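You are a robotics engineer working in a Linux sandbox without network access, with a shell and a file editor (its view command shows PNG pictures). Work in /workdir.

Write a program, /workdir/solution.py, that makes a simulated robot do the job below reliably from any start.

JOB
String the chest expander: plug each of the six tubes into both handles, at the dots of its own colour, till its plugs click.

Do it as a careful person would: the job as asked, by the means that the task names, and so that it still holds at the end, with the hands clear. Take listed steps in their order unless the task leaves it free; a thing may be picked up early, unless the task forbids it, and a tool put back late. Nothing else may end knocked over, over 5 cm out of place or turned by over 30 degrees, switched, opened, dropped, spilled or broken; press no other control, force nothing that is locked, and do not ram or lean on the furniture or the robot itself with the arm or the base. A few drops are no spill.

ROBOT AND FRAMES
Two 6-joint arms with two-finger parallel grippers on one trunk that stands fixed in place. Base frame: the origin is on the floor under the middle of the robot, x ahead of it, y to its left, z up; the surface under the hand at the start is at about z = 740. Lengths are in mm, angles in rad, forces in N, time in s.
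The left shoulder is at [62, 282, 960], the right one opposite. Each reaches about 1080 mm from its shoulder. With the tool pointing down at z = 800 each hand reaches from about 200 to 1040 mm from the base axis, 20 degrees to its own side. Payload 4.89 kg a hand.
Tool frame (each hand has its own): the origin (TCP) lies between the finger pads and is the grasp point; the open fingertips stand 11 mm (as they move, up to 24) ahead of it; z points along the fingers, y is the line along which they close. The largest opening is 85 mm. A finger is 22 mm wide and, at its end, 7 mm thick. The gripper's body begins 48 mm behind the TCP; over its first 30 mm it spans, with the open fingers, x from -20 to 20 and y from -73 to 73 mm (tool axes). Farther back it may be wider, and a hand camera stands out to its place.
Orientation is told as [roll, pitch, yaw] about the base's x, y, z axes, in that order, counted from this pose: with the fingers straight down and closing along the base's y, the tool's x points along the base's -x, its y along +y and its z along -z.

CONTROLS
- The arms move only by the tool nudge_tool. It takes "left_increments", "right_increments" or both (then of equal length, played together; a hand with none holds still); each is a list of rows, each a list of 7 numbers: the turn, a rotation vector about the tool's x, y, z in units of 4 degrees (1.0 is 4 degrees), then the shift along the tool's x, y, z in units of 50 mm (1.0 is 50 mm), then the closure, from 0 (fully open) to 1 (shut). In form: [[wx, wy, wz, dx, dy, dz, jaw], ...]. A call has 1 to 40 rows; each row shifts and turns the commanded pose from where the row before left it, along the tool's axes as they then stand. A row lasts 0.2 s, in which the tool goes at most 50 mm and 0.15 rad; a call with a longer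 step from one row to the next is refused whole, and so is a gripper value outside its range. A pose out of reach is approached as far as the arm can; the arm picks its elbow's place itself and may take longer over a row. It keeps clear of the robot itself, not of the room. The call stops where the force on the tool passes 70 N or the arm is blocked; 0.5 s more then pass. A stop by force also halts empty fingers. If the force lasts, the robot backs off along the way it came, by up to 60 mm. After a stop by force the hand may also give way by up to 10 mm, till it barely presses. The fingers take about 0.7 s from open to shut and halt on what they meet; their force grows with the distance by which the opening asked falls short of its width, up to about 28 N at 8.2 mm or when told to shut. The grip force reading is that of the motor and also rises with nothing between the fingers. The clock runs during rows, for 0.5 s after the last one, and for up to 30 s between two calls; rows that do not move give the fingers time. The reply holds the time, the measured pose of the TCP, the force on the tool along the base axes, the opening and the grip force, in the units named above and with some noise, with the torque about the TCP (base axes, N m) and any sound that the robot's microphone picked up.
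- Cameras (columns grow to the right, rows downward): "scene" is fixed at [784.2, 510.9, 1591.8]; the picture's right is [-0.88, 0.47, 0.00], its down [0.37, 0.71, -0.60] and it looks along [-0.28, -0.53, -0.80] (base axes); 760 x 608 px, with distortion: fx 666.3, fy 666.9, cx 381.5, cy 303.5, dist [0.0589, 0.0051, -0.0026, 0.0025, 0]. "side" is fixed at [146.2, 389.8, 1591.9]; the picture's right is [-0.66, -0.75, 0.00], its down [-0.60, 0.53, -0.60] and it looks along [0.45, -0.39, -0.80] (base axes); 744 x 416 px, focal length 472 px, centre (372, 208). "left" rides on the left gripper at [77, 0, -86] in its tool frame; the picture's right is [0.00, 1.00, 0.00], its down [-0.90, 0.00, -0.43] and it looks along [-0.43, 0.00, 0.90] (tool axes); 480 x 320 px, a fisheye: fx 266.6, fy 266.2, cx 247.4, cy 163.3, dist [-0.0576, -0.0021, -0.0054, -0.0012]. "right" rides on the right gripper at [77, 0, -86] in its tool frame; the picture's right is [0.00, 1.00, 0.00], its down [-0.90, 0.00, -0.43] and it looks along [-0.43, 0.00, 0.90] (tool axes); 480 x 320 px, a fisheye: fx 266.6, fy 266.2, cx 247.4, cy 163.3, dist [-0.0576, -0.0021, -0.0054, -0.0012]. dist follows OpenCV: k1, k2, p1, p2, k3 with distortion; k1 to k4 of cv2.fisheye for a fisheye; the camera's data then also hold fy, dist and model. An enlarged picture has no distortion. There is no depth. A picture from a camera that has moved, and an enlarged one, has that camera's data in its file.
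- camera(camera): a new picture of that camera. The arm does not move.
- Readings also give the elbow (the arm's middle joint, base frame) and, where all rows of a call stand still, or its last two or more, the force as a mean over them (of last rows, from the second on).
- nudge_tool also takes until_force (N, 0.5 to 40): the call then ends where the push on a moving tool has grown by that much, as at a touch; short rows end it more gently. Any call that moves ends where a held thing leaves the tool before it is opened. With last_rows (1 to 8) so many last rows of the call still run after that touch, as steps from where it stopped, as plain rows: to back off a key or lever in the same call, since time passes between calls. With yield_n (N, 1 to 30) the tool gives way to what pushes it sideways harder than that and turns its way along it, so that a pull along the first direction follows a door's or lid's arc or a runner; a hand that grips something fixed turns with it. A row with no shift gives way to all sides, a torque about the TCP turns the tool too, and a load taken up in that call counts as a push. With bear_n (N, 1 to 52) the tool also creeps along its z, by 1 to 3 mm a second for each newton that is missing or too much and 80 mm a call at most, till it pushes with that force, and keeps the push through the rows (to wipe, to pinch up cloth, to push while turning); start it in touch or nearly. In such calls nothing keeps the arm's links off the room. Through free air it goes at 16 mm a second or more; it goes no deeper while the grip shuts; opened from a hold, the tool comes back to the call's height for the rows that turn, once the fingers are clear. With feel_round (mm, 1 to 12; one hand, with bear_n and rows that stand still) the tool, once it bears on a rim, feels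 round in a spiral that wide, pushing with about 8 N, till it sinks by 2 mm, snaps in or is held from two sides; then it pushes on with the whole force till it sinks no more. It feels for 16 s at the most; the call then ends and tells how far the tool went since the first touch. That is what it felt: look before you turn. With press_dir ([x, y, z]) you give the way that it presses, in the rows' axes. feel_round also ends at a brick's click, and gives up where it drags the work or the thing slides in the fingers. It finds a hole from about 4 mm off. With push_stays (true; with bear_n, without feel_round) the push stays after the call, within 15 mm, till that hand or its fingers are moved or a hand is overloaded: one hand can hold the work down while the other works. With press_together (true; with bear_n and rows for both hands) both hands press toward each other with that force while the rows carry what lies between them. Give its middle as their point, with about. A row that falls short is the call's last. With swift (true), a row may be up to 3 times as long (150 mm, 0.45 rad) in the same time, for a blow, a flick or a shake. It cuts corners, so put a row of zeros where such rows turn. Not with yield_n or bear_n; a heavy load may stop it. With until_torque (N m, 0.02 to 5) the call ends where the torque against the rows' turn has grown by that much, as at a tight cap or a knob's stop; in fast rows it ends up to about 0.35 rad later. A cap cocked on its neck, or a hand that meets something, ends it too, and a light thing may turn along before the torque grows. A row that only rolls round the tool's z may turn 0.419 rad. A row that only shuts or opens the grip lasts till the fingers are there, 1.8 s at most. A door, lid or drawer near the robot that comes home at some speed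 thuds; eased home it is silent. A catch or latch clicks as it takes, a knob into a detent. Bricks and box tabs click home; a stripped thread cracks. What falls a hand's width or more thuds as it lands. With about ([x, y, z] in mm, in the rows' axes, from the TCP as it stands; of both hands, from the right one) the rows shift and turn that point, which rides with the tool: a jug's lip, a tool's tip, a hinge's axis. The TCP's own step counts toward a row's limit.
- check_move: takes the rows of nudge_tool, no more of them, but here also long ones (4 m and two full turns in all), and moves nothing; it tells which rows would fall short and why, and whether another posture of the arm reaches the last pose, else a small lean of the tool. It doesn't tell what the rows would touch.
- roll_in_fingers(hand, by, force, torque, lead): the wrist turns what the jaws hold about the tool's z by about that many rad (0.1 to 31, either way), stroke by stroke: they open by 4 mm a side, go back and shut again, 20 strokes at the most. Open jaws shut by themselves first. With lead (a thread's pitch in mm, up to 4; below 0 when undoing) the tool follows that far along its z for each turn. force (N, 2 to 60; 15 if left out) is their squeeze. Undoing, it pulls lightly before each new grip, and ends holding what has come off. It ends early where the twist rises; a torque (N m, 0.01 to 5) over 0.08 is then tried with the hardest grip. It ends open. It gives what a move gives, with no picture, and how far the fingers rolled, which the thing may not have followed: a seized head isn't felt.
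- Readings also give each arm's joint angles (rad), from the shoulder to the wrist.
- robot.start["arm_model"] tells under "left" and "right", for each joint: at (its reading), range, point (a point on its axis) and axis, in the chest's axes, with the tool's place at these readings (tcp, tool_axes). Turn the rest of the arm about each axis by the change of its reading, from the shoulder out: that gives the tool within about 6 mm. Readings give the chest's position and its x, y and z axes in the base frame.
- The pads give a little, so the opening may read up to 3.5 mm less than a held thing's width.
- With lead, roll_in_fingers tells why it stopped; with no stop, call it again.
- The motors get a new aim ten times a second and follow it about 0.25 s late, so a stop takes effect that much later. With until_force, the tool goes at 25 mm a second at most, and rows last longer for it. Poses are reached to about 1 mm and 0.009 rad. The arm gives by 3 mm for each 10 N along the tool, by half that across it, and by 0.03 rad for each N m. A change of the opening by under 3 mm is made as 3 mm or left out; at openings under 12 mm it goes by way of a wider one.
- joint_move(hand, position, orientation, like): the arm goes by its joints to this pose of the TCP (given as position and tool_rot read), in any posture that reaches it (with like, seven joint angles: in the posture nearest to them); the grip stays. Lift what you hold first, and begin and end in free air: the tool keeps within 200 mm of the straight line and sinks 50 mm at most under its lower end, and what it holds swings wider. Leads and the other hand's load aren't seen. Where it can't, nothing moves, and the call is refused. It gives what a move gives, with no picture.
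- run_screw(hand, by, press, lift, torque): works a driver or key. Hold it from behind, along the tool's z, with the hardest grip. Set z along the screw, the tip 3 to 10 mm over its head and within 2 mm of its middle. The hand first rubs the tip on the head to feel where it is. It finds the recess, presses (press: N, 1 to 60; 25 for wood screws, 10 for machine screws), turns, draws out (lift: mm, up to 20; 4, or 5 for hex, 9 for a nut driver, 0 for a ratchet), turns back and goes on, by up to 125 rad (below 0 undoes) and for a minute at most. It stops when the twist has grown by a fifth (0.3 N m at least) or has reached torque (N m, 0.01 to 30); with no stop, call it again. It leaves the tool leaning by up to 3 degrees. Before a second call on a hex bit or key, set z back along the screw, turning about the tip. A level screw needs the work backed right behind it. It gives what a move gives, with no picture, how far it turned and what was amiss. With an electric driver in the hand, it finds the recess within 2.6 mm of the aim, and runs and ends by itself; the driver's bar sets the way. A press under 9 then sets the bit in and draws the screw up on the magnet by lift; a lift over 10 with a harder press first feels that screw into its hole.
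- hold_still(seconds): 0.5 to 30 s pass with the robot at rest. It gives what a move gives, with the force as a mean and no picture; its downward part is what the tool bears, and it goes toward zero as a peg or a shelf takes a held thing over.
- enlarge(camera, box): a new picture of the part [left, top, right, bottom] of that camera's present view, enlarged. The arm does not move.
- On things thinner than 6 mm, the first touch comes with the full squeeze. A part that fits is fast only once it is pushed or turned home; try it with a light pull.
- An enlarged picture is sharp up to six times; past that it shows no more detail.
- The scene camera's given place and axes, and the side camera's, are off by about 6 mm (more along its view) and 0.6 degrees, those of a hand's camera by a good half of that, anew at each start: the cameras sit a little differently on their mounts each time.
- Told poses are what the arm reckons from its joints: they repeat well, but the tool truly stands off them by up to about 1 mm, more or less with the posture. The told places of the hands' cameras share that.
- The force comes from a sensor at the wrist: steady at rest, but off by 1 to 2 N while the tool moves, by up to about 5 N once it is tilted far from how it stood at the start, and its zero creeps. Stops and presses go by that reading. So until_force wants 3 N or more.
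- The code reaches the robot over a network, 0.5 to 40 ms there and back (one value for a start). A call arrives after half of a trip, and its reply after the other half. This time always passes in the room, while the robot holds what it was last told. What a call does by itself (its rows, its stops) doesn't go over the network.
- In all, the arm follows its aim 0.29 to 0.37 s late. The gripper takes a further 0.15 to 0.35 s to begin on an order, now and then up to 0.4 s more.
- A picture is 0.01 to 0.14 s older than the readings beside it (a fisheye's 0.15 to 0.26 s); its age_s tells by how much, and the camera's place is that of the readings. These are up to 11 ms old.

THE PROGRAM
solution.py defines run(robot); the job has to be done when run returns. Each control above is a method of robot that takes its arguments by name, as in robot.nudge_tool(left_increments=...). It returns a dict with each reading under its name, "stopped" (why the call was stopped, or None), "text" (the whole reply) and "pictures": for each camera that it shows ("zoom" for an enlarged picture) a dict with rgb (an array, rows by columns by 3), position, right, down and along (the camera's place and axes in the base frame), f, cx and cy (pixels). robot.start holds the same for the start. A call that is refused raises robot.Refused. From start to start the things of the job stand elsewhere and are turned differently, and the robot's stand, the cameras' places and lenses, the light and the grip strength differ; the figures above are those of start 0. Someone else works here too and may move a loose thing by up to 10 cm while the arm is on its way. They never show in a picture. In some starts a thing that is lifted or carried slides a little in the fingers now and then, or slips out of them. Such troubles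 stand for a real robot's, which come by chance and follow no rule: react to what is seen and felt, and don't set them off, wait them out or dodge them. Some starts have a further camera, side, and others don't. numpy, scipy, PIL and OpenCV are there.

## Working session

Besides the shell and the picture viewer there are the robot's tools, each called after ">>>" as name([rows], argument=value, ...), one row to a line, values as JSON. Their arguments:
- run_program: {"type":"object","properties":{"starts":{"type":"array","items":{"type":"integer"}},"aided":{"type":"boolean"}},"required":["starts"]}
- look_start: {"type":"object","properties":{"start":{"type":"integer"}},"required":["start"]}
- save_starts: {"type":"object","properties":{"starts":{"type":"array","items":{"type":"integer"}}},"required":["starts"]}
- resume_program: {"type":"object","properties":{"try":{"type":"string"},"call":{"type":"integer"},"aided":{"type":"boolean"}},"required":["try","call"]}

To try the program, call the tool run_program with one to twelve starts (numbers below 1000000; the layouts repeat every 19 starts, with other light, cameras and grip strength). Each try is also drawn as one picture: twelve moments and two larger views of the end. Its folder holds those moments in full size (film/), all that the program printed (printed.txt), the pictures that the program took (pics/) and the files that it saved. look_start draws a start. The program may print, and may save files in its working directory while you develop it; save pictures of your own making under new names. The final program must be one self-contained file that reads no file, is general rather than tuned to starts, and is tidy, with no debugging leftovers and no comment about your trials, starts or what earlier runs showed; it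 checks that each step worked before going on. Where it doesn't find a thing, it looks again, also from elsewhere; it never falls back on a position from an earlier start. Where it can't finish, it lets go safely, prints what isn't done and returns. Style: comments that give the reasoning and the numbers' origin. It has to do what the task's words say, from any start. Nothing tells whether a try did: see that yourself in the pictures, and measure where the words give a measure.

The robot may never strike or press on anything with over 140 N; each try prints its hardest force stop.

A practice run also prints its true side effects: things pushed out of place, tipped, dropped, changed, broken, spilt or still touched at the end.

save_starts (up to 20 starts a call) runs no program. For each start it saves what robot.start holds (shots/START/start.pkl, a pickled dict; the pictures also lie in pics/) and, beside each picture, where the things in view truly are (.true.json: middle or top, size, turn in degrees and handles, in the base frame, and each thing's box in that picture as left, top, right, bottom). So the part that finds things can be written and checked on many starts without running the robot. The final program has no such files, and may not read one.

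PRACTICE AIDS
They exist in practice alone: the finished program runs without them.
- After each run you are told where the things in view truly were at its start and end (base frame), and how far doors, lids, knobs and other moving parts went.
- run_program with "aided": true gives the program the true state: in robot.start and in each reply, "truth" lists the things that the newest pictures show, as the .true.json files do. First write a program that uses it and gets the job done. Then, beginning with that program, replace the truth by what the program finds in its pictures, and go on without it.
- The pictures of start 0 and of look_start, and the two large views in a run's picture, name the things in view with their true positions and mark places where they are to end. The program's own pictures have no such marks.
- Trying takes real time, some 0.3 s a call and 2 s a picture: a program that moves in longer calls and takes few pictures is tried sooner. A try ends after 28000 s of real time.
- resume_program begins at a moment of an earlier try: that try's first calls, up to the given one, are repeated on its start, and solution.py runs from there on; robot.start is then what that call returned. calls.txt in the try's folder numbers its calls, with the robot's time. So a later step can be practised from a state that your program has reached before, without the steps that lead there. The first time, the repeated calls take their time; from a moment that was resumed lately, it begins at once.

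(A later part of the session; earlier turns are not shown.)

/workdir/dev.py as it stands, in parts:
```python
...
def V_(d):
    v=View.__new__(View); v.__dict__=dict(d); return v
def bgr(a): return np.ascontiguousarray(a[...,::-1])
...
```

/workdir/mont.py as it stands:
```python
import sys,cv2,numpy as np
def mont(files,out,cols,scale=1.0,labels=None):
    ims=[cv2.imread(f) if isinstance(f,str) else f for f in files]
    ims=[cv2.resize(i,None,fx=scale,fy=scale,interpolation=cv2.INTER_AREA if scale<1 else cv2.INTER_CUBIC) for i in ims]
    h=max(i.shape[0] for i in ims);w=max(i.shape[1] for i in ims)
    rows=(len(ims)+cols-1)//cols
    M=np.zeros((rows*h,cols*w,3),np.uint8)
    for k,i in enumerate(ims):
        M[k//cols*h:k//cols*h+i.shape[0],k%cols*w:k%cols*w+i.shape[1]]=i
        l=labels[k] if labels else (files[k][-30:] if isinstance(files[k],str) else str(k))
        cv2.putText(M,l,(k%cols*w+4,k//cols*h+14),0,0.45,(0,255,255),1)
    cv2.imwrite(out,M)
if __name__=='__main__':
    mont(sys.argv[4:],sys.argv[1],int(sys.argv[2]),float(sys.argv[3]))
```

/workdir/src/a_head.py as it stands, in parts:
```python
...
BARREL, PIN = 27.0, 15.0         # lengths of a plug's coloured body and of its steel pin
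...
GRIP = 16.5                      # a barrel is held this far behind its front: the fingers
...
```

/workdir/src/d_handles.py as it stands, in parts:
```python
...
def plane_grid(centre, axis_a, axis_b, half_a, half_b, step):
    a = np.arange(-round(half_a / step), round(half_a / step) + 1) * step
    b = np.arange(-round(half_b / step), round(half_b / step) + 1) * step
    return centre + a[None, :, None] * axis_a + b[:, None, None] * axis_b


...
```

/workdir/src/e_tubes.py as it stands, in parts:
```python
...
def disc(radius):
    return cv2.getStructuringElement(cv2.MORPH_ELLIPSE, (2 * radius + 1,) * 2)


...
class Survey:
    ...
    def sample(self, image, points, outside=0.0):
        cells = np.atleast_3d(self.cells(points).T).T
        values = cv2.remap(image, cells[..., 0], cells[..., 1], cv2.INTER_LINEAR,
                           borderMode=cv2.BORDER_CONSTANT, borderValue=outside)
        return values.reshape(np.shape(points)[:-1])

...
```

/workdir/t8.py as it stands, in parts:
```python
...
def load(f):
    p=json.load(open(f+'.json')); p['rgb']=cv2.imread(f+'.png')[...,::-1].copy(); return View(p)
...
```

```bash
cd /workdir && cat src/d_handles.py
```

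```text
# ---------------------------------------------------------------- the handles

class Handle:
    """A row of six dots. `inward` points at the other handle, `along` away from the robot."""

    def __init__(self, centre, inward):
        self.centre = np.array(centre, float)
        self.inward = unit(inward)
        self.along = np.cross(EZ, self.inward)
        self.along *= np.sign(self.along[0])
        self.colours = None

    def point(self, along, inward, up=0.0):
        return self.centre + along * self.along + inward * self.inward + up * EZ

    def dots(self):
        return np.array([self.point((k - 2.5) * DOT_PITCH, 0) for k in range(6)])

    def box(self):
        """The corners of a box round the handle and the block that it is clamped to."""
        return np.array([self.point(a, b, up) for a in (-94, 94) for b in (-88, 14)
                         for up in (-DOT_HEIGHT, 8)])

    def socket(self, colour):
        return self.dots()[self.colours.index(colour)] + FACE * self.inward - SOCKET_DROP * EZ


def plane_grid(centre, axis_a, axis_b, half_a, half_b, step):
    a = np.arange(-round(half_a / step), round(half_a / step) + 1) * step
    b = np.arange(-round(half_b / step), round(half_b / step) + 1) * step
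    return centre + a[None, :, None] * axis_a + b[:, None, None] * axis_b


def find_dot_rows(view, near=(680, 0), within=(450, 600)):
    """Rows of six white rings in a picture, as (score, centre, angle of the row).

    The search covers all that the hands reach, unless it is narrowed.
    """
    step = 1.5
    grid = plane_grid(np.r_[near[:2], TABLE + DOT_HEIGHT], EX, EY, *within, step)
    # The least of the three channels leaves the rings bright and the colours dark.
    image = np.log(view.sample(view.rgb.min(2).astype(np.float32), grid) + 15)
    r = np.linalg.norm(plane_grid(np.zeros(3), EX, EY, 13.5, 13.5, step), axis=-1)
    ring = np.exp(-((r - DOT_RING) / 2.0) ** 2).astype(np.float32)
    match = cv2.matchTemplate(image, ring, cv2.TM_CCOEFF_NORMED)
    grid = grid[9:-9, 9:-9]
    match = cv2.dilate(np.nan_to_num(match), np.ones((3, 3), np.uint8))
    best, best_angle = np.zeros_like(match), np.zeros_like(match)
    for angle in np.radians(np.arange(-60, 60.1, 1.5)):
        total = np.zeros_like(match)
        for k in range(6):
            d = (k - 2.5) * DOT_PITCH / step * heading(angle)
            total += cv2.warpAffine(match, np.float32([[1, 0, -d[0]], [0, 1, -d[1]]]),
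                                    match.shape[::-1]) / 6
        best_angle[total > best] = angle
        best = np.maximum(best, total)
    found = []
    for _ in range(2):
        i, j = np.unravel_index(best.argmax(), best.shape)
        if best[i, j] > 0.45:
            found.append((float(best[i, j]), grid[i, j], float(best_angle[i, j])))
        best[np.linalg.norm(grid - grid[i, j], axis=-1) < 150] = 0
    return found


def pair_handles(rows):
    """The best two rows that face each other, as a Handle for each hand; or None."""
    best, best_score = None, 0.0
    for score_a, a, angle_a in rows:
        for score_b, b, angle_b in rows:
            across = unit(a - b)
            facing = max(abs(across @ heading(angle_a)), abs(across @ heading(angle_b))) < 0.12
            apart = HANDLE_SPAN[0] < np.linalg.norm(a - b) < HANDLE_SPAN[1]
            if facing and apart and a[1] > b[1] and score_a + score_b > best_score:
                best_score = score_a + score_b
                best = {"left": Handle(a, -across), "right": Handle(b, across)}
    return best


def find_rings(view, handle):
    """The middles of the six rings within 30 mm of where `handle` has them, or None."""
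    step, half, search = 0.25, 46, 120
    r = np.linalg.norm(plane_grid(np.zeros(3), EX, EY, half * step, half * step, step), axis=-1)
    ring = np.exp(-((r - DOT_RING) / 1.1) ** 2).astype(np.float32)
    grey = view.rgb.min(2).astype(np.float32)
    reach = (half + search) * step
    grids = [plane_grid(dot, handle.along, handle.inward, reach, reach, step)
             for dot in handle.dots()]
    matches = [np.nan_to_num(cv2.matchTemplate(view.sample(grey, g), ring, cv2.TM_CCOEFF_NORMED))
               for g in grids]
    # First the shift that suits all six, so that no ring is taken for its neighbour.
    together = sum(cv2.dilate(m, np.ones((33, 33), np.uint8)) for m in matches)
    near = np.zeros(together.shape, np.uint8)
    near[np.unravel_index(cv2.blur(together, (21, 21)).argmax(), together.shape)] = 1
    near = cv2.dilate(near, np.ones((57, 57), np.uint8))
    middles = []
    for grid, match in zip(grids, matches):
        match = match * near
        if match.max() < 0.6:
            return None
        weight = np.maximum(match - 0.8 * match.max(), 0)
        middles.append((grid[half:-half, half:-half] * weight[..., None]).sum((0, 1)) / weight.sum())
    return np.array(middles)


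def fit_mount(sightings, handle):
    """The camera's mount and the handle's place that explain all sightings of the dots.

    The mount is told to about 4 mm and 0.006 rad; a dot is seen to about 0.15 mm.
    Returns the mount, the handle and the mean miss in mm.
    """
    def unpack(x):
        mount = (MOUNT_AT + x[:3], Rotation.from_rotvec(x[3:6]).as_matrix() @ MOUNT_AXES)
        return mount, Handle(handle.centre + x[6:9], heading(angle_of(handle.inward) + x[9]))

    def misses(x):
        mount, placed = unpack(x)
        seen = [(view.placed(view.pose, mount).project(placed.dots()) - uv)
                * np.linalg.norm(view.at - placed.centre) / view.focal for view, uv in sightings]
        height = placed.centre[2] - TABLE - DOT_HEIGHT
        return np.r_[np.ravel(seen) / 0.15, x[:3] / 4, x[3:6] / 0.006, height / 0.5]

    fit = least_squares(misses, np.zeros(10), loss="soft_l1",
                        x_scale=[1, 1, 1, .01, .01, .01, 1, 1, 1, .01])
    return *unpack(fit.x), 0.15 * float(np.sqrt(np.mean(fit.fun[:-7] ** 2)))
```

```bash
cd /workdir && cat src/e_tubes.py
```

```text
# ---------------------------------------------------------------- seeing the tubes

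def pigment(view):
    """Each pixel's log colour as (red-green, yellow-blue, brightness), less the table's."""
    mix = np.float32([[0.707, -0.707, 0], [0.408, 0.408, -0.816], [0.333, 0.333, 0.333]])
    image = np.log(cv2.GaussianBlur(view.rgb.astype(np.float32), (0, 0), 0.8) + 2) @ mix.T
    # Most of a picture is table. Its colour is fitted as a smooth surface, which takes
    # up the cast of the light and the falling off towards the corners.
    y, x = np.meshgrid(*(np.linspace(-1, 1, n) for n in image.shape[:2]), indexing="ij")
    terms = np.stack([x ** 0, x, y, x * x, x * y, y * y], -1).astype(np.float32)
    few_terms, few = terms[::6, ::6].reshape(-1, 6), image[::6, ::6].reshape(-1, 3)
    grey = few[np.hypot(*few[:, :2].T) < 0.25]
    rest = few - np.r_[np.median(grey[:, :2], 0), np.percentile(grey[:, 2], 65)] if len(grey) else few
    for _ in range(4):
        bare = (np.hypot(*rest[:, :2].T) < 0.08) & (np.abs(rest[:, 2]) < 0.2)
        surface = np.linalg.lstsq(few_terms[bare], few[bare], rcond=None)[0]
        rest = few - few_terms @ surface
    return np.float32(image - terms @ surface)


def tint(colours, name):
    """How much of the colour `name` each value of pigment() shows, from 0 to 1."""
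    chroma = np.hypot(colours[..., 0], colours[..., 1])
    if name == "black":
        return np.clip((-colours[..., 2] - 0.5) / 0.4, 0, 1) * np.clip((0.25 - chroma) / 0.1, 0, 1)
    off = np.abs(wrap(np.arctan2(colours[..., 1], colours[..., 0]) - np.float32(np.radians(HUES[name]))))
    return np.clip((chroma - 0.08) / 0.25, 0, 1) * np.clip((0.5 - off) / 0.2, 0, 1)


def read_colours(view, handle):
    """The names of the six dots' colours: each name goes to one dot."""
    colours = pigment(view)
    seen = np.array([np.median(view.sample(colours, plane_grid(dot, EX, EY, 3, 3, 1)), (0, 1))
                     for dot in handle.dots()])
    pure = np.array([0.45 * heading(np.radians(hue))[:2] for hue in HUES.values()] + [[0, 0]])
    cost = np.linalg.norm(seen[:, None, :2] - pure, axis=-1) ** 2
    return [COLOURS[k] for k in linear_sum_assignment(cost)[1]]


def disc(radius):
    return cv2.getStructuringElement(cv2.MORPH_ELLIPSE, (2 * radius + 1,) * 2)


def lengths_along(line):
    return np.r_[0, np.cumsum(np.linalg.norm(np.diff(line, axis=0), axis=1))]


def resampled(line, step):
    run = lengths_along(line)
    places = np.linspace(0, run[-1], max(2, round(run[-1] / step) + 1))
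    return np.stack([np.interp(places, run, column) for column in line.T], -1)


@dataclass
class Spot:
    """A place to grip a tube. On a plug it is GRIP behind the barrel's front."""
    point: np.ndarray
    ahead: np.ndarray       # along the tube, towards the end that this hand is nearer to
    on_plug: bool
    score: float = 0.0      # how well the outline fitted, up to 1
    station: float = 0.0    # how far along the tube it is, from the left pin's tip
    room: float = 0.0       # what the open fingers have to spare
    flipped: bool = False   # the camera is on the end's side, not on the tube's

    @property
    def thickness(self):
        return 2 * (PLUG_RADIUS if self.on_plug else TUBE_RADIUS)

    def pose(self, height=0.0):
        """The tool's pose with the fingertips this far over the table."""
        return (np.r_[self.point[:2], TABLE + TIPS + height],
                tool_axes(angle_of(self.ahead) + np.pi * self.flipped))


def fit_spot(sample, guess, slant=0.0):
    """The spot within 10 mm and 0.3 rad of `guess` whose outline best fits a tint.

    `sample` gives the tint at points of the table. `slant` is the run of the line of
    sight along the tube for each mm that it drops: it shows a barrel's ends as ellipses.
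    """
    step, length, width, search = 0.5, 24 if guess.on_plug else 14, 12, 10
    x, y, _ = np.moveaxis(plane_grid(np.zeros(3), EX, EY, length, width, step), -1, 0)
    outline = np.abs(y) < TUBE_RADIUS
    if guess.on_plug:
        bulge = abs(slant) * np.sqrt(np.maximum(PLUG_RADIUS ** 2 - y ** 2, 0))
        barrel = (np.abs(y) < PLUG_RADIUS) & (x < GRIP + bulge) & (x > GRIP - BARREL + 1.5 - bulge)
        outline = barrel | (outline & (x < 0))
    outline = cv2.GaussianBlur(outline.astype(np.float32), (0, 0), 0.7 / step)
    best = replace(guess, score=-1.0)
    for turn in np.arange(-0.3, 0.31, 0.025):
        ahead = heading(angle_of(guess.ahead) + turn)
        grid = plane_grid(guess.point, ahead, np.cross(EZ, ahead),
                          length + search * guess.on_plug, width + search, step)
        match = np.nan_to_num(cv2.matchTemplate(sample(grid), outline, cv2.TM_CCOEFF_NORMED))
        i, j = np.unravel_index(match.argmax(), match.shape)
        if match[i, j] > best.score:
            best = replace(guess, point=grid[i + outline.shape[0] // 2, j + outline.shape[1] // 2],
                           ahead=ahead, score=float(match[i, j]))
    return best


class Tube:
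    """A tube as it lies: its middle line from the left pin's tip to the right one's."""

    def __init__(self, colour, line, plugs):
        if line[0, 1] < line[-1, 1]:
            line, plugs = line[::-1], plugs[::-1]
        self.colour, self.plugs = colour, plugs
        ends = [p.point + np.outer([GRIP + PIN, GRIP - BARREL], p.ahead) for p in plugs]
        run = lengths_along(line)
        between = line[(run > BARREL + 8) & (run < run[-1] - BARREL - 8)]
        self.line = resampled(np.vstack([ends[0], between, ends[1][::-1]]), 2.0)
        self.run = lengths_along(self.line)
        self.from_tip = np.minimum(self.run, self.run[-1] - self.run)
        on_barrel = (self.from_tip >= PIN) & (self.from_tip <= PIN + BARREL)
        self.radius = np.where(on_barrel, PLUG_RADIUS, TUBE_RADIUS)
        self.whole = (abs(self.run[-1] - 2 * PIN - TUBE_LENGTH) < 25
                      and min(p.score for p in plugs) > 0.6)
        self.under = set()

    def distance(self, points):
        return cKDTree(self.line[:, :2]).query(points[..., :2])[0]


class Survey:
    """A map of the table in mm cells, put together from several views, and its tubes."""

    def __init__(self, views, centre, along, handles):
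        self.axes = np.array([along, np.cross(EZ, along)])
        self.grid = plane_grid(centre + 6 * EZ, *self.axes, *MAP_HALF, 1.0)
        colours = np.zeros(self.grid.shape, np.float32)
        nearest = np.full(self.grid.shape[:2], np.inf)
        for view in views:
            seen = view.sample(np.ones(view.rgb.shape[:2], np.float32), self.grid) > 0.99
            seen &= ~self.behind(view, handles)
            distance = np.where(seen, np.linalg.norm(self.grid - view.at, axis=-1), np.inf)
            better = distance < nearest
            colours[better] = view.sample(pigment(view), self.grid)[better]
            nearest[better] = distance[better]
        self.hidden = np.isinf(nearest)
        self.tints = {c: tint(colours, c) for c in COLOURS}
        # A glint runs along black plugs, up to 4 mm wide.
        self.tints["black"] = cv2.morphologyEx(self.tints["black"], cv2.MORPH_CLOSE, disc(2))
        taken = (np.hypot(colours[..., 0], colours[..., 1]) > 0.15) | (colours[..., 2] < -0.6)
        # Even three tubes side by side are narrower than 31 mm; what is wider is no tube.
        bulky = cv2.morphologyEx(taken.astype(np.uint8), cv2.MORPH_OPEN, disc(15))
        self.masks = {}
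        for c in COLOURS:
            mask = ((self.tints[c] > 0.5) & (cv2.dilate(bulky, disc(8)) == 0)).astype(np.uint8)
            self.masks[c] = cv2.morphologyEx(mask, cv2.MORPH_OPEN, disc(2))
        self.tubes = {c: tube for c in COLOURS if (tube := self.trace(c))}
        for tube in self.tubes.values():
            tube.under = {c for c, other in self.tubes.items() if other is not tube
                          and self.shows(tube, other) < min(self.shows(other, tube), 0.85)}
        rest = taken.astype(np.uint8)
        for tube in self.tubes.values():
            cv2.polylines(rest, [np.int32(self.cells(tube.line))], False, 0, 30)
        rest = cv2.morphologyEx(rest, cv2.MORPH_OPEN, disc(3))
        self.to_clutter = cv2.distanceTransform(1 - rest, cv2.DIST_L2, 5)

    def cells(self, points):
        return ((np.asarray(points) - self.grid[0, 0]) @ self.axes.T).astype(np.float32)

    def sample(self, image, points, outside=0.0):
        cells = np.atleast_3d(self.cells(points).T).T
        values = cv2.remap(image, cells[..., 0], cells[..., 1], cv2.INTER_LINEAR,
                           borderMode=cv2.BORDER_CONSTANT, borderValue=outside)
        return values.reshape(np.shape(points)[:-1])

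    def behind(self, view, handles):
        """The cells that the handles hide from this view."""
        mask = np.zeros(self.grid.shape[:2], np.uint8)
        for handle in handles.values():
            corners = handle.box()
            rays = corners - view.at
            shadow = view.at + rays * ((self.grid[0, 0, 2] - view.at[2]) / rays[:, 2:])
            cv2.fillConvexPoly(mask, cv2.convexHull(np.int32(self.cells(shadow))), 1)
        return mask > 0

    def trace(self, colour):
        """Follows a colour from end to end, under other tubes where it must."""
        own = self.masks[colour]
        count, parts, stats, _ = cv2.connectedComponentsWithStats(own)
        if count < 2:
            return None
        covered = (sum(self.masks.values()) > 0).astype(np.uint8)
        depth = cv2.distanceTransform(own, cv2.DIST_L2, 5)
        # Cheapest is the middle of the colour, dearer is what could hide it, dearest the
        # bare table, of which only the gap beside a tube may be crossed at all.
        cost = np.where(own > 0, 1 + 4 / np.maximum(depth, 1) ** 2,
                        np.where((covered > 0) | self.hidden, 6.0, 15.0))
        passable = (cv2.dilate(covered, disc(8)) > 0) | self.hidden
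        rows, columns = np.nonzero(passable[::2, ::2])
        cells = 2 * rows, 2 * columns
        number = np.full(own.shape, -1)
        number[rows, columns] = np.arange(len(rows))
        cost, edges = cost[cells], []
        for down, right in ((0, 1), (1, 0), (1, 1), (1, -1), (1, 2), (2, 1), (1, -2), (2, -1)):
            to = number[rows + down, columns + right]
            start = np.nonzero(to >= 0)[0]
            edges.append((np.hypot(down, right) * (cost[start] + cost[to[start]]), start, to[start]))
        weights, starts, ends = map(np.concatenate, zip(*edges))
        graph = coo_matrix((weights, (starts, ends)), shape=(len(cost),) * 2).tocsr()
        # An end is where the way has gathered most of the colour at least hiding. Specks
        # and shadows are thin and gather little. From one end, the other is found.
        worth = np.where(own > 0, np.minimum(depth / TUBE_RADIUS, 1), -0.2)[cells]
        end = int(np.argmax(parts[cells] == 1 + stats[1:, cv2.CC_STAT_AREA].argmax()))
        for _ in range(2):
            before = dijkstra(graph, False, end, return_predecessors=True)[1]
            jump = np.where(before >= 0, before, np.arange(len(before)))
            gathered = worth * np.hypot(rows - rows[jump], columns - columns[jump])
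            for _ in range(10):
                gathered, jump = gathered + gathered[jump], jump[jump]
            end = int(gathered.argmax())
        path = [end]
        while before[path[-1]] >= 0:
            path.append(before[path[-1]])
        line = resampled(self.grid[2 * rows[path], 2 * columns[path]], 2.0)
        if len(line) < 50:
            return None
        line = ndimage.gaussian_filter1d(line, 2, axis=0, mode="nearest")
        plugs = [fit_spot(lambda points: self.sample(self.tints[colour], points),
                          Spot(part[8], unit(part[5] - part[20]), True))
                 for part in (line, line[::-1])]
        return Tube(colour, line, plugs)

    def shows(self, tube, other):
        """The share of `tube` that is seen where it meets `other`; 1 if they don't meet."""
        near = other.distance(tube.line) < TUBE_RADIUS
        coloured = near & (tube.from_tip > PIN)
        if not coloured.any():
            # Only the pin meets it: that is on top if it hides the other noticeably.
            return 0.7 if near.any() else 1.0
        return float(self.sample(self.masks[tube.colour], tube.line[coloured]).mean())
```

```bash
cd /workdir && ls runs | tail -8 && ls runs/010_start5 && cat t15.py && cat dev.py && sed -n 1,60p runs/010_start0/calls.txt | cut -c1-220
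```

```text
009_start16
009_start17
009_start18
009_start6
009_start7
010_start0
010_start1
010_start5
calls.txt
film
film.png
log.pkl
pics
printed.txt
solution.py
from dev import *
run_=sys.argv[1]
L=pickle.load(open(f'runs/{run_}/log.pkl','rb'))
seq=[];last=None
for n,h,gap,f,F,heard,st,gf in L['push']:
    if (n,h)!=last: seq.append(f'\n{n}{h[0]} g{gf:.0f}'); last=(n,h)
    seq.append(f'{gap:.1f}:{f:.0f}'+('*' if heard else ''))
print(' '.join(seq[:int(sys.argv[2]) if len(sys.argv)>2 else None]))
ims=[];lab=[]
for d in L['hand']:
    v=V_(d['view']); at,ax=v.pose
    g=plane_grid(at+ax@np.array([-10,0,d['depth']]),ax[:,1],ax[:,0],14,42,.25)
    im=bgr(np.clip(v.sample(v.rgb,g)*1.4,0,255).astype(np.uint8))
    for x in (-GRIP-PIN,-GRIP,BARREL-GRIP): im[int((x+52)*4),::4]=(0,255,255)
    ims.append(im); lab.append(f"{d['hand'][0]} {d['tag']} {d['t']:.0f}")
mont(ims,'v/a.png',16,1,lab)
import glob,pickle,json,time,sys
exec(''.join(open(f).read() for f in sorted(glob.glob('/workdir/src/[a-y]_*.py'))))
from mont import mont
np.set_printoptions(suppress=True,linewidth=200,precision=2)
def V_(d):
    v=View.__new__(View); v.__dict__=dict(d); return v
def bgr(a): return np.ascontiguousarray(a[...,::-1])
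def truth(s):
    T={}
    for f in glob.glob(f'/workdir/shots/{s}/pics/*.true.json'):
        for t in json.load(open(f))['things']: T[(t['name'],tuple(t['centre']))]=t
    return list(T.values())
BGR=dict(yellow=(0,220,220),red=(0,0,255),green=(0,200,0),blue=(255,80,0),purple=(200,0,160),black=(255,255,255))
def load_survey(s):
    f=f'runs/009_start{s}/log.pkl'
    import os
    if not os.path.exists(f): f=f'runs/006_start{s}/log.pkl'
    L=pickle.load(open(f,'rb')); H={h:Handle(*L['handles'][h]) for h in HANDS}
    for h in HANDS: H[h].colours=list(COLOURS)
    views=[V_(d) for h,d in L['survey']]
    return Survey(views,L['base'],unit(H['left'].along+H['right'].along),H),H
def draw(S,extra=()):
    im=sum(S.tints[c][...,None]*np.array(BGR[c])*.45 for c in COLOURS)
    im[S.hidden]=50; im[S.to_clutter==0]=(120,120,0)
    im=np.clip(im,0,255).astype(np.uint8)
    for c,t in S.tubes.items():
        cv2.polylines(im,[np.int32(S.cells(t.line))],False,BGR[c],2 if t.whole else 1)
        for p in t.plugs: cv2.circle(im,tuple(np.int32(S.cells(p.point)).tolist()),4,(255,255,0),1)
    for pts,col in extra: cv2.polylines(im,[np.int32(S.cells(pts))],False,col,2)
    return np.ascontiguousarray(im.transpose(1,0,2)[::-1,::-1])
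1 7.6 s nudge_tool
2 7.6 s enlarge
3 7.8 s enlarge
4 10.0 s nudge_tool
5 10.0 s enlarge
6 10.1 s enlarge
7 13.2 s nudge_tool
8 13.2 s enlarge
9 13.3 s enlarge
10 17.8 s nudge_tool
11 17.8 s enlarge
12 17.9 s enlarge
13 21.8 s nudge_tool
14 21.8 s enlarge
15 21.9 s enlarge
16 23.7 s nudge_tool
17 25.4 s nudge_tool
18 28.2 s nudge_tool
19 31.0 s nudge_tool
20 32.0 s nudge_tool
21 35.1 s nudge_tool
22 35.1 s enlarge
23 35.1 s enlarge
24 35.1 s enlarge
25 35.1 s enlarge
26 36.0 s check_move
27 39.0 s nudge_tool
28 39.0 s enlarge
29 39.1 s enlarge
30 40.1 s nudge_tool
31 42.0 s nudge_tool
32 44.1 s nudge_tool
33 45.1 s nudge_tool
34 47.1 s nudge_tool
35 48.2 s nudge_tool
36 51.2 s nudge_tool
37 51.2 s enlarge
38 51.2 s enlarge
39 51.2 s enlarge
40 51.2 s enlarge
41 52.0 s check_move
42 55.1 s nudge_tool
43 55.1 s enlarge
44 55.1 s enlarge
45 56.2 s nudge_tool
46 58.0 s nudge_tool
47 60.2 s nudge_tool
48 61.2 s nudge_tool
49 63.0 s nudge_tool
50 64.0 s nudge_tool
51 65.9 s nudge_tool
52 67.9 s nudge_tool
53 69.0 s nudge_tool
54 69.0 s enlarge
55 69.0 s enlarge
56 71.7 s nudge_tool
57 73.3 s nudge_tool
58 75.2 s nudge_tool
59 76.4 s nudge_tool
60 76.4 s enlarge
```

```bash
cd /workdir && python t15.py runs/010_start5 | tail -80
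```

```text
Traceback (most recent call last):
  File "/workdir/t15.py", line 3, in <module>
    L=pickle.load(open(f'runs/{run_}/log.pkl','rb'))
                  ~~~~^^^^^^^^^^^^^^^^^^^^^^^^^^^^^
FileNotFoundError: [Errno 2] No such file or directory: 'runs/runs/010_start5/log.pkl'
```

```bash
cd /workdir && python t15.py 010_start5 | tail -80
```

```text
0l g37 16.3:-0 14.0:1 12.8:2 11.2:4 10.5:6 
0r g36 16.4:-0 13.5:0 12.1:1 10.7:3 10.0:6 
0l g37 7.4:5 6.6:6 6.2:7 5.2:10 4.7:12 4.5:14 4.1:16 3.5:19 -0.0:15* 
0r g37 9.2:9 7.1:5 5.9:7 5.6:9 5.3:11 4.8:13 4.1:16 3.6:18 3.2:21 -0.6:16* 
1l g37 16.2:0 14.0:0 13.8:5 13.7:9 16.0:0 14.0:0 11.7:1 10.8:3 8.3:4 
1r g36 15.6:-0 14.4:-0 13.1:4 13.0:8 12.9:13 
1l g37 16.6:-0 14.7:0 12.3:0 10.7:1 9.8:4 
1r g37 15.7:-0 14.4:-0 11.7:-0 10.7:2 10.6:5 
1l g37 7.4:4 6.2:5 5.8:6 4.9:9 4.4:11 3.4:13 1.2:13 0.2:13* 
1r g37 9.0:7 8.3:9 5.2:5 4.9:7 4.3:10 4.1:12 3.3:16 3.1:18 2.4:22 -0.8:15* 
2l g36 16.4:0 15.7:3 15.3:8 12.1:5 10.3:7 
2r g37 15.7:-1 13.2:-0 11.9:0 10.9:3 9.9:6 
2l g37 8.9:7 7.5:8 6.6:9 4.9:9 4.2:10 4.1:13 3.8:18 3.3:20 2.9:23 2.1:25 1.2:28 0.6:29 
2r g37 9.6:9 6.9:7 5.8:9 5.5:10 5.1:14 4.8:15 4.1:18 3.8:20 3.2:23 0.2:20* 
3l g37 15.5:-0 14.3:-0 12.7:2 11.6:5 9.7:5 
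3r g37 15.8:-1 14.3:-1 12.3:-1 11.1:2 9.3:4 
3l g37 7.2:6 6.1:6 5.6:8 5.0:11 4.3:14 3.8:16 3.3:19 1.5:17 -0.3:16* 
3r g37 8.4:6 6.5:4 5.2:5 4.7:6 4.2:8 3.5:11 2.9:13 0.4:12 -0.8:12* 
4l g36 16.2:-1 13.6:-1 12.1:1 10.5:3 10.0:5 
4r g37 16.2:-1 14.4:-1 12.0:-1 11.6:2 9.9:4 
4l g37 6.6:4 6.0:4 5.3:7 4.7:8 4.3:12 3.7:14 3.2:16 0.3:12* 
4r g37 9.2:7 6.9:4 6.0:5 5.4:8 4.9:10 4.4:13 3.9:16 3.2:17 0.4:15* 
5l g37 16.0:-1 13.8:-1 12.7:1 11.9:5 9.3:4 
5r g37 15.3:-1 13.9:-0 11.4:-0 10.1:2 8.6:3 
5l g37 6.9:4 5.7:4 4.6:7 4.3:8 3.7:10 3.0:12 1.5:12 0.0:12* 
5r g37 7.0:3 5.2:4 4.1:5 3.4:7 2.8:9 2.0:10 1.6:12 0.5:12 -1.0:12*
```

View /workdir/v/a.png

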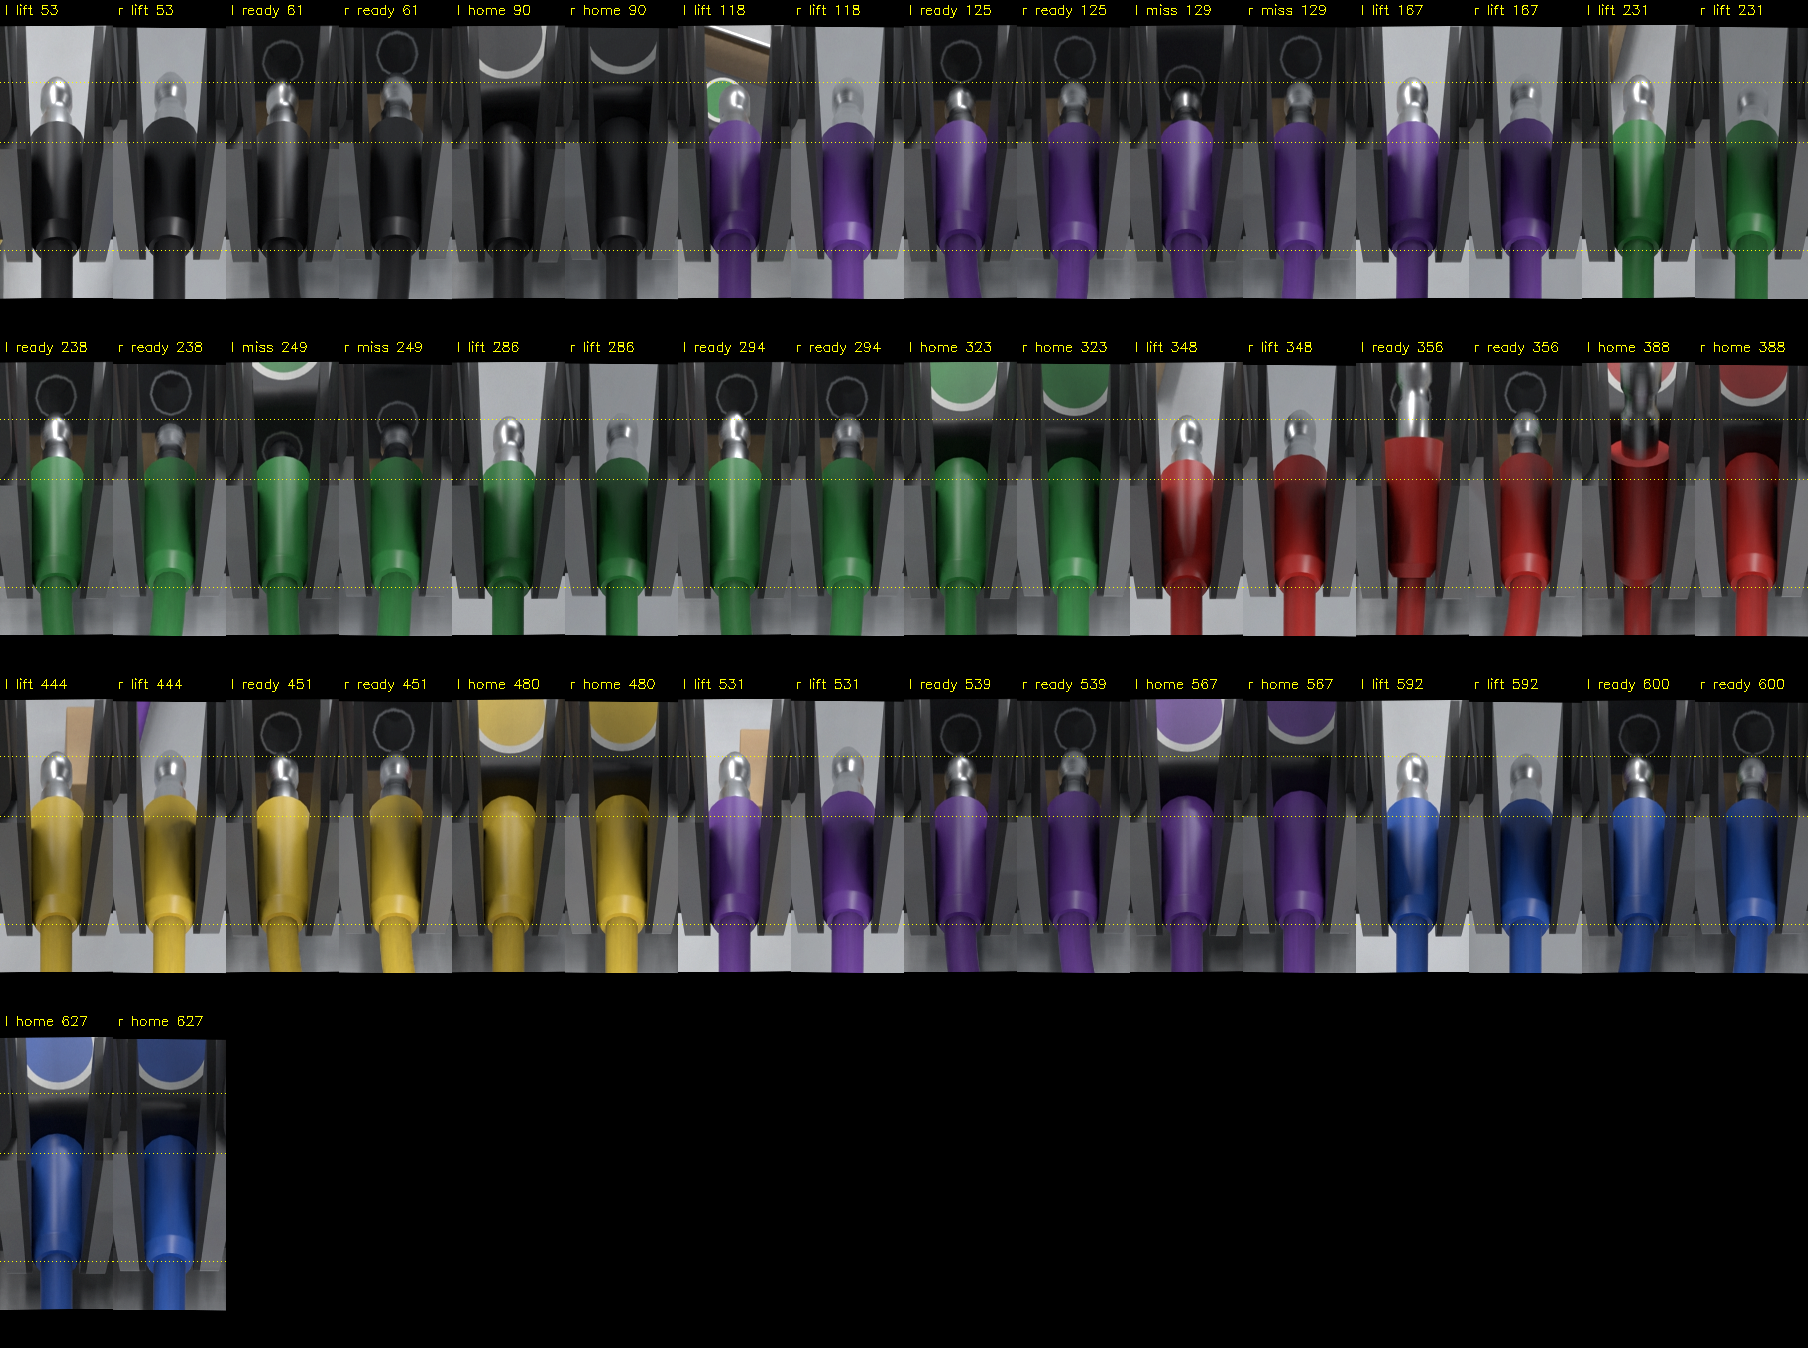

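```bash
cd /workdir && cat > t17.py <<'EOF'
from dev import *
ims=[];lab=[]
for run_ in sys.argv[1:]:
    L=pickle.load(open(f'runs/{run_}/log.pkl','rb'))
    for d in L['hand']:
        if d['tag']!='ready': continue
        v=V_(d['view']); at,ax=v.pose
        step=.25
        tip=at+ax@np.array([-GRIP-PIN,0,d['depth']])
        g=plane_grid(tip,ax[:,1],ax[:,0],7,16,step)
        grey=v.sample(v.rgb.min(2).astype(np.float32),g)
        op=cv2.morphologyEx(grey,cv2.MORPH_OPEN,disc(4))
        prof=np.log(op[:,20:37].mean(1)+5)
        x=(np.arange(len(prof))-64)*step
        dark=prof[(x>-12)&(x<6)].min()
        im=np.hstack([bgr(np.clip(v.sample(v.rgb,g)*1.6,0,255).astype(np.uint8)),np.clip(op*1.6,0,255).astype(np.uint8)[...,None].repeat(3,2)])
        k=np.nonzero((prof>dark+0.5)&(x>-10))[0][0]
        im[k,::3]=(0,255,255)
        ims.append(im); lab.append(f"{d['hand'][0]}{d['t']:.0f} {-x[k]:.1f} {np.exp(dark)-5:.0f} {np.exp(prof[k:k+20].max())-5:.0f}")
mont(ims,'v/a.png',14,1,lab)
EOF
python t17.py 010_start0 010_start1 010_start5; python t15.py 010_start0;  python t15.py 010_start1; python t17.py 010_start0 010_start1 010_start5
```

```text
0l g28 16.4:-0 13.6:-0 12.1:-0 10.3:3 9.4:5 
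0r g28 16.0:-1 14.4:-0 12.0:1 11.4:3 9.5:4 
0l g28 7.6:4 5.8:6 5.1:8 4.6:10 3.7:13 3.3:14 1.7:14 -0.2:15* 
0r g27 7.2:4 6.1:3 5.3:5 4.7:7 3.7:10 3.5:10 2.5:11 0.4:12 -0.5:12* 
1l g27 15.7:-0 13.4:0 12.7:2 11.1:4 10.0:6 
1r g28 16.5:-1 14.1:-0 12.5:-0 10.9:2 9.7:4 
1l g28 7.5:4 6.4:6 6.0:8 5.0:10 4.2:12 3.4:12 1.4:12* 
1r g28 7.2:4 6.5:4 5.4:6 5.0:7 4.4:9 3.5:12 2.4:12 0.6:12* 
2l g28 15.6:-0 13.7:0 12.5:1 11.7:5 9.4:4 
2r g28 15.9:-1 14.5:-1 12.0:-0 11.1:3 9.8:4 
2l g28 7.2:3 5.9:4 5.6:5 4.5:8 3.9:10 3.1:12 2.0:12 0.6:11* 
2r g28 9.0:7 6.1:5 5.7:5 5.3:7 4.8:10 4.2:13 3.8:14 3.2:18 2.7:20 -0.9:16* 
3l g28 15.8:0 14.4:0 12.4:1 10.9:4 10.0:6 
3r g28 15.9:-0 14.4:-0 12.1:0 11.1:4 9.2:4 
3l g28 6.9:5 6.6:5 6.1:8 4.9:11 4.6:12 3.8:16 3.5:18 0.5:14* 
3r g28 6.8:4 5.7:3 4.9:5 4.1:8 3.7:9 3.2:11 2.2:12 0.3:12 -1.4:12* 
4l g28 16.3:0 14.9:0 12.8:1 11.6:4 10.3:4 
4r g28 16.3:0 14.2:-0 12.2:1 11.4:3 10.1:5 
4l g28 9.0:8 6.4:5 5.6:6 5.0:8 4.5:11 4.1:13 3.4:16 3.1:17 -0.4:13* 
4r g28 9.1:8 6.2:5 5.8:7 5.2:9 4.7:12 4.1:15 3.6:16 3.2:19 0.6:16 -1.1:17* 
5l g28 16.0:-0 14.6:-0 12.4:-1 10.9:2 9.5:4 
5r g28 16.3:-1 13.8:-1 12.3:-1 10.3:2 9.9:4 
5l g28 7.4:5 5.8:4 4.7:6 4.3:8 3.7:11 3.2:13 2.2:16 0.6:15 -0.8:14* 
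5r g28 7.2:4 5.6:4 5.1:6 4.1:9 3.7:10 3.0:12 1.3:11 -0.2:12*

0l g39 16.4:-1 13.9:-1 11.9:0 11.8:2 10.2:3 
0r g40 16.2:0 13.9:-0 12.1:2 10.5:3 9.5:5 
0l g39 8.8:6 6.1:4 5.3:6 5.0:6 4.0:9 3.6:11 3.0:13 1.5:12 -0.4:13* 
0r g40 7.7:4 5.7:4 5.3:6 4.8:8 4.0:10 3.5:12 2.3:12 0.7:12 -0.7:13* 
1l g40 15.1:-1 14.0:-1 11.6:0 9.8:3 9.1:4 
1r g40 16.3:-0 13.8:-0 12.7:1 12.1:5 10.5:5 
1l g40 7.0:3 5.1:4 4.6:5 4.1:7 3.6:9 2.6:11 1.4:11 -0.4:12* 
1r g40 9.6:7 8.9:8 5.9:6 5.4:9 5.0:11 4.5:13 4.0:16 3.5:18 3.2:21 0.0:17* 
2l g39 16.2:0 13.9:-0 11.9:-0 10.6:1 9.2:3 
2r g40 16.0:0 13.4:0 12.1:2 11.3:5 9.1:5 
2l g40 8.0:6 6.3:5 4.8:5 4.3:7 3.6:9 3.0:12 2.4:14 2.1:15 -0.2:14 -1.9:15* 
2r g40 7.1:4 5.9:4 4.9:6 4.4:7 3.9:10 3.1:11 1.7:12 0.2:12* 
3l g40 16.3:-0 14.1:-0 12.0:0 10.8:3 9.3:3 
3r g40 16.2:-1 14.0:-0 12.1:1 10.5:2 9.6:3 
3l g40 6.7:4 5.5:4 4.6:5 4.1:6 3.8:8 2.5:11 1.5:12 -0.2:12* 
3r g40 7.3:3 6.2:3 5.1:5 4.7:7 3.8:8 3.2:11 1.9:12 0.4:12* 
4l g40 16.1:0 13.9:1 12.4:3 12.0:6 9.8:5 
4r g40 15.8:-0 13.5:0 12.2:-0 11.4:4 9.5:4 
4l g39 7.6:4 6.0:6 5.5:7 5.0:9 4.1:11 3.7:13 2.4:12 0.5:12* 
4r g40 8.8:5 6.1:4 5.1:6 4.7:7 4.1:9 3.3:11 2.8:13 1.7:14 -0.2:13* 
5l g40 16.2:-0 14.1:-1 12.5:1 10.9:4 9.6:6 
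5r g40 15.8:-1 13.7:-1 12.2:-1 11.1:2 9.6:4 
5l g40 8.9:8 5.8:5 5.4:7 5.0:9 4.3:12 3.9:14 3.3:17 2.6:19 0.1:16* 
5r g40 7.9:3 5.9:4 5.5:5 4.9:7 4.4:8 3.4:10 2.4:12 1.2:12 0.2:12*
```

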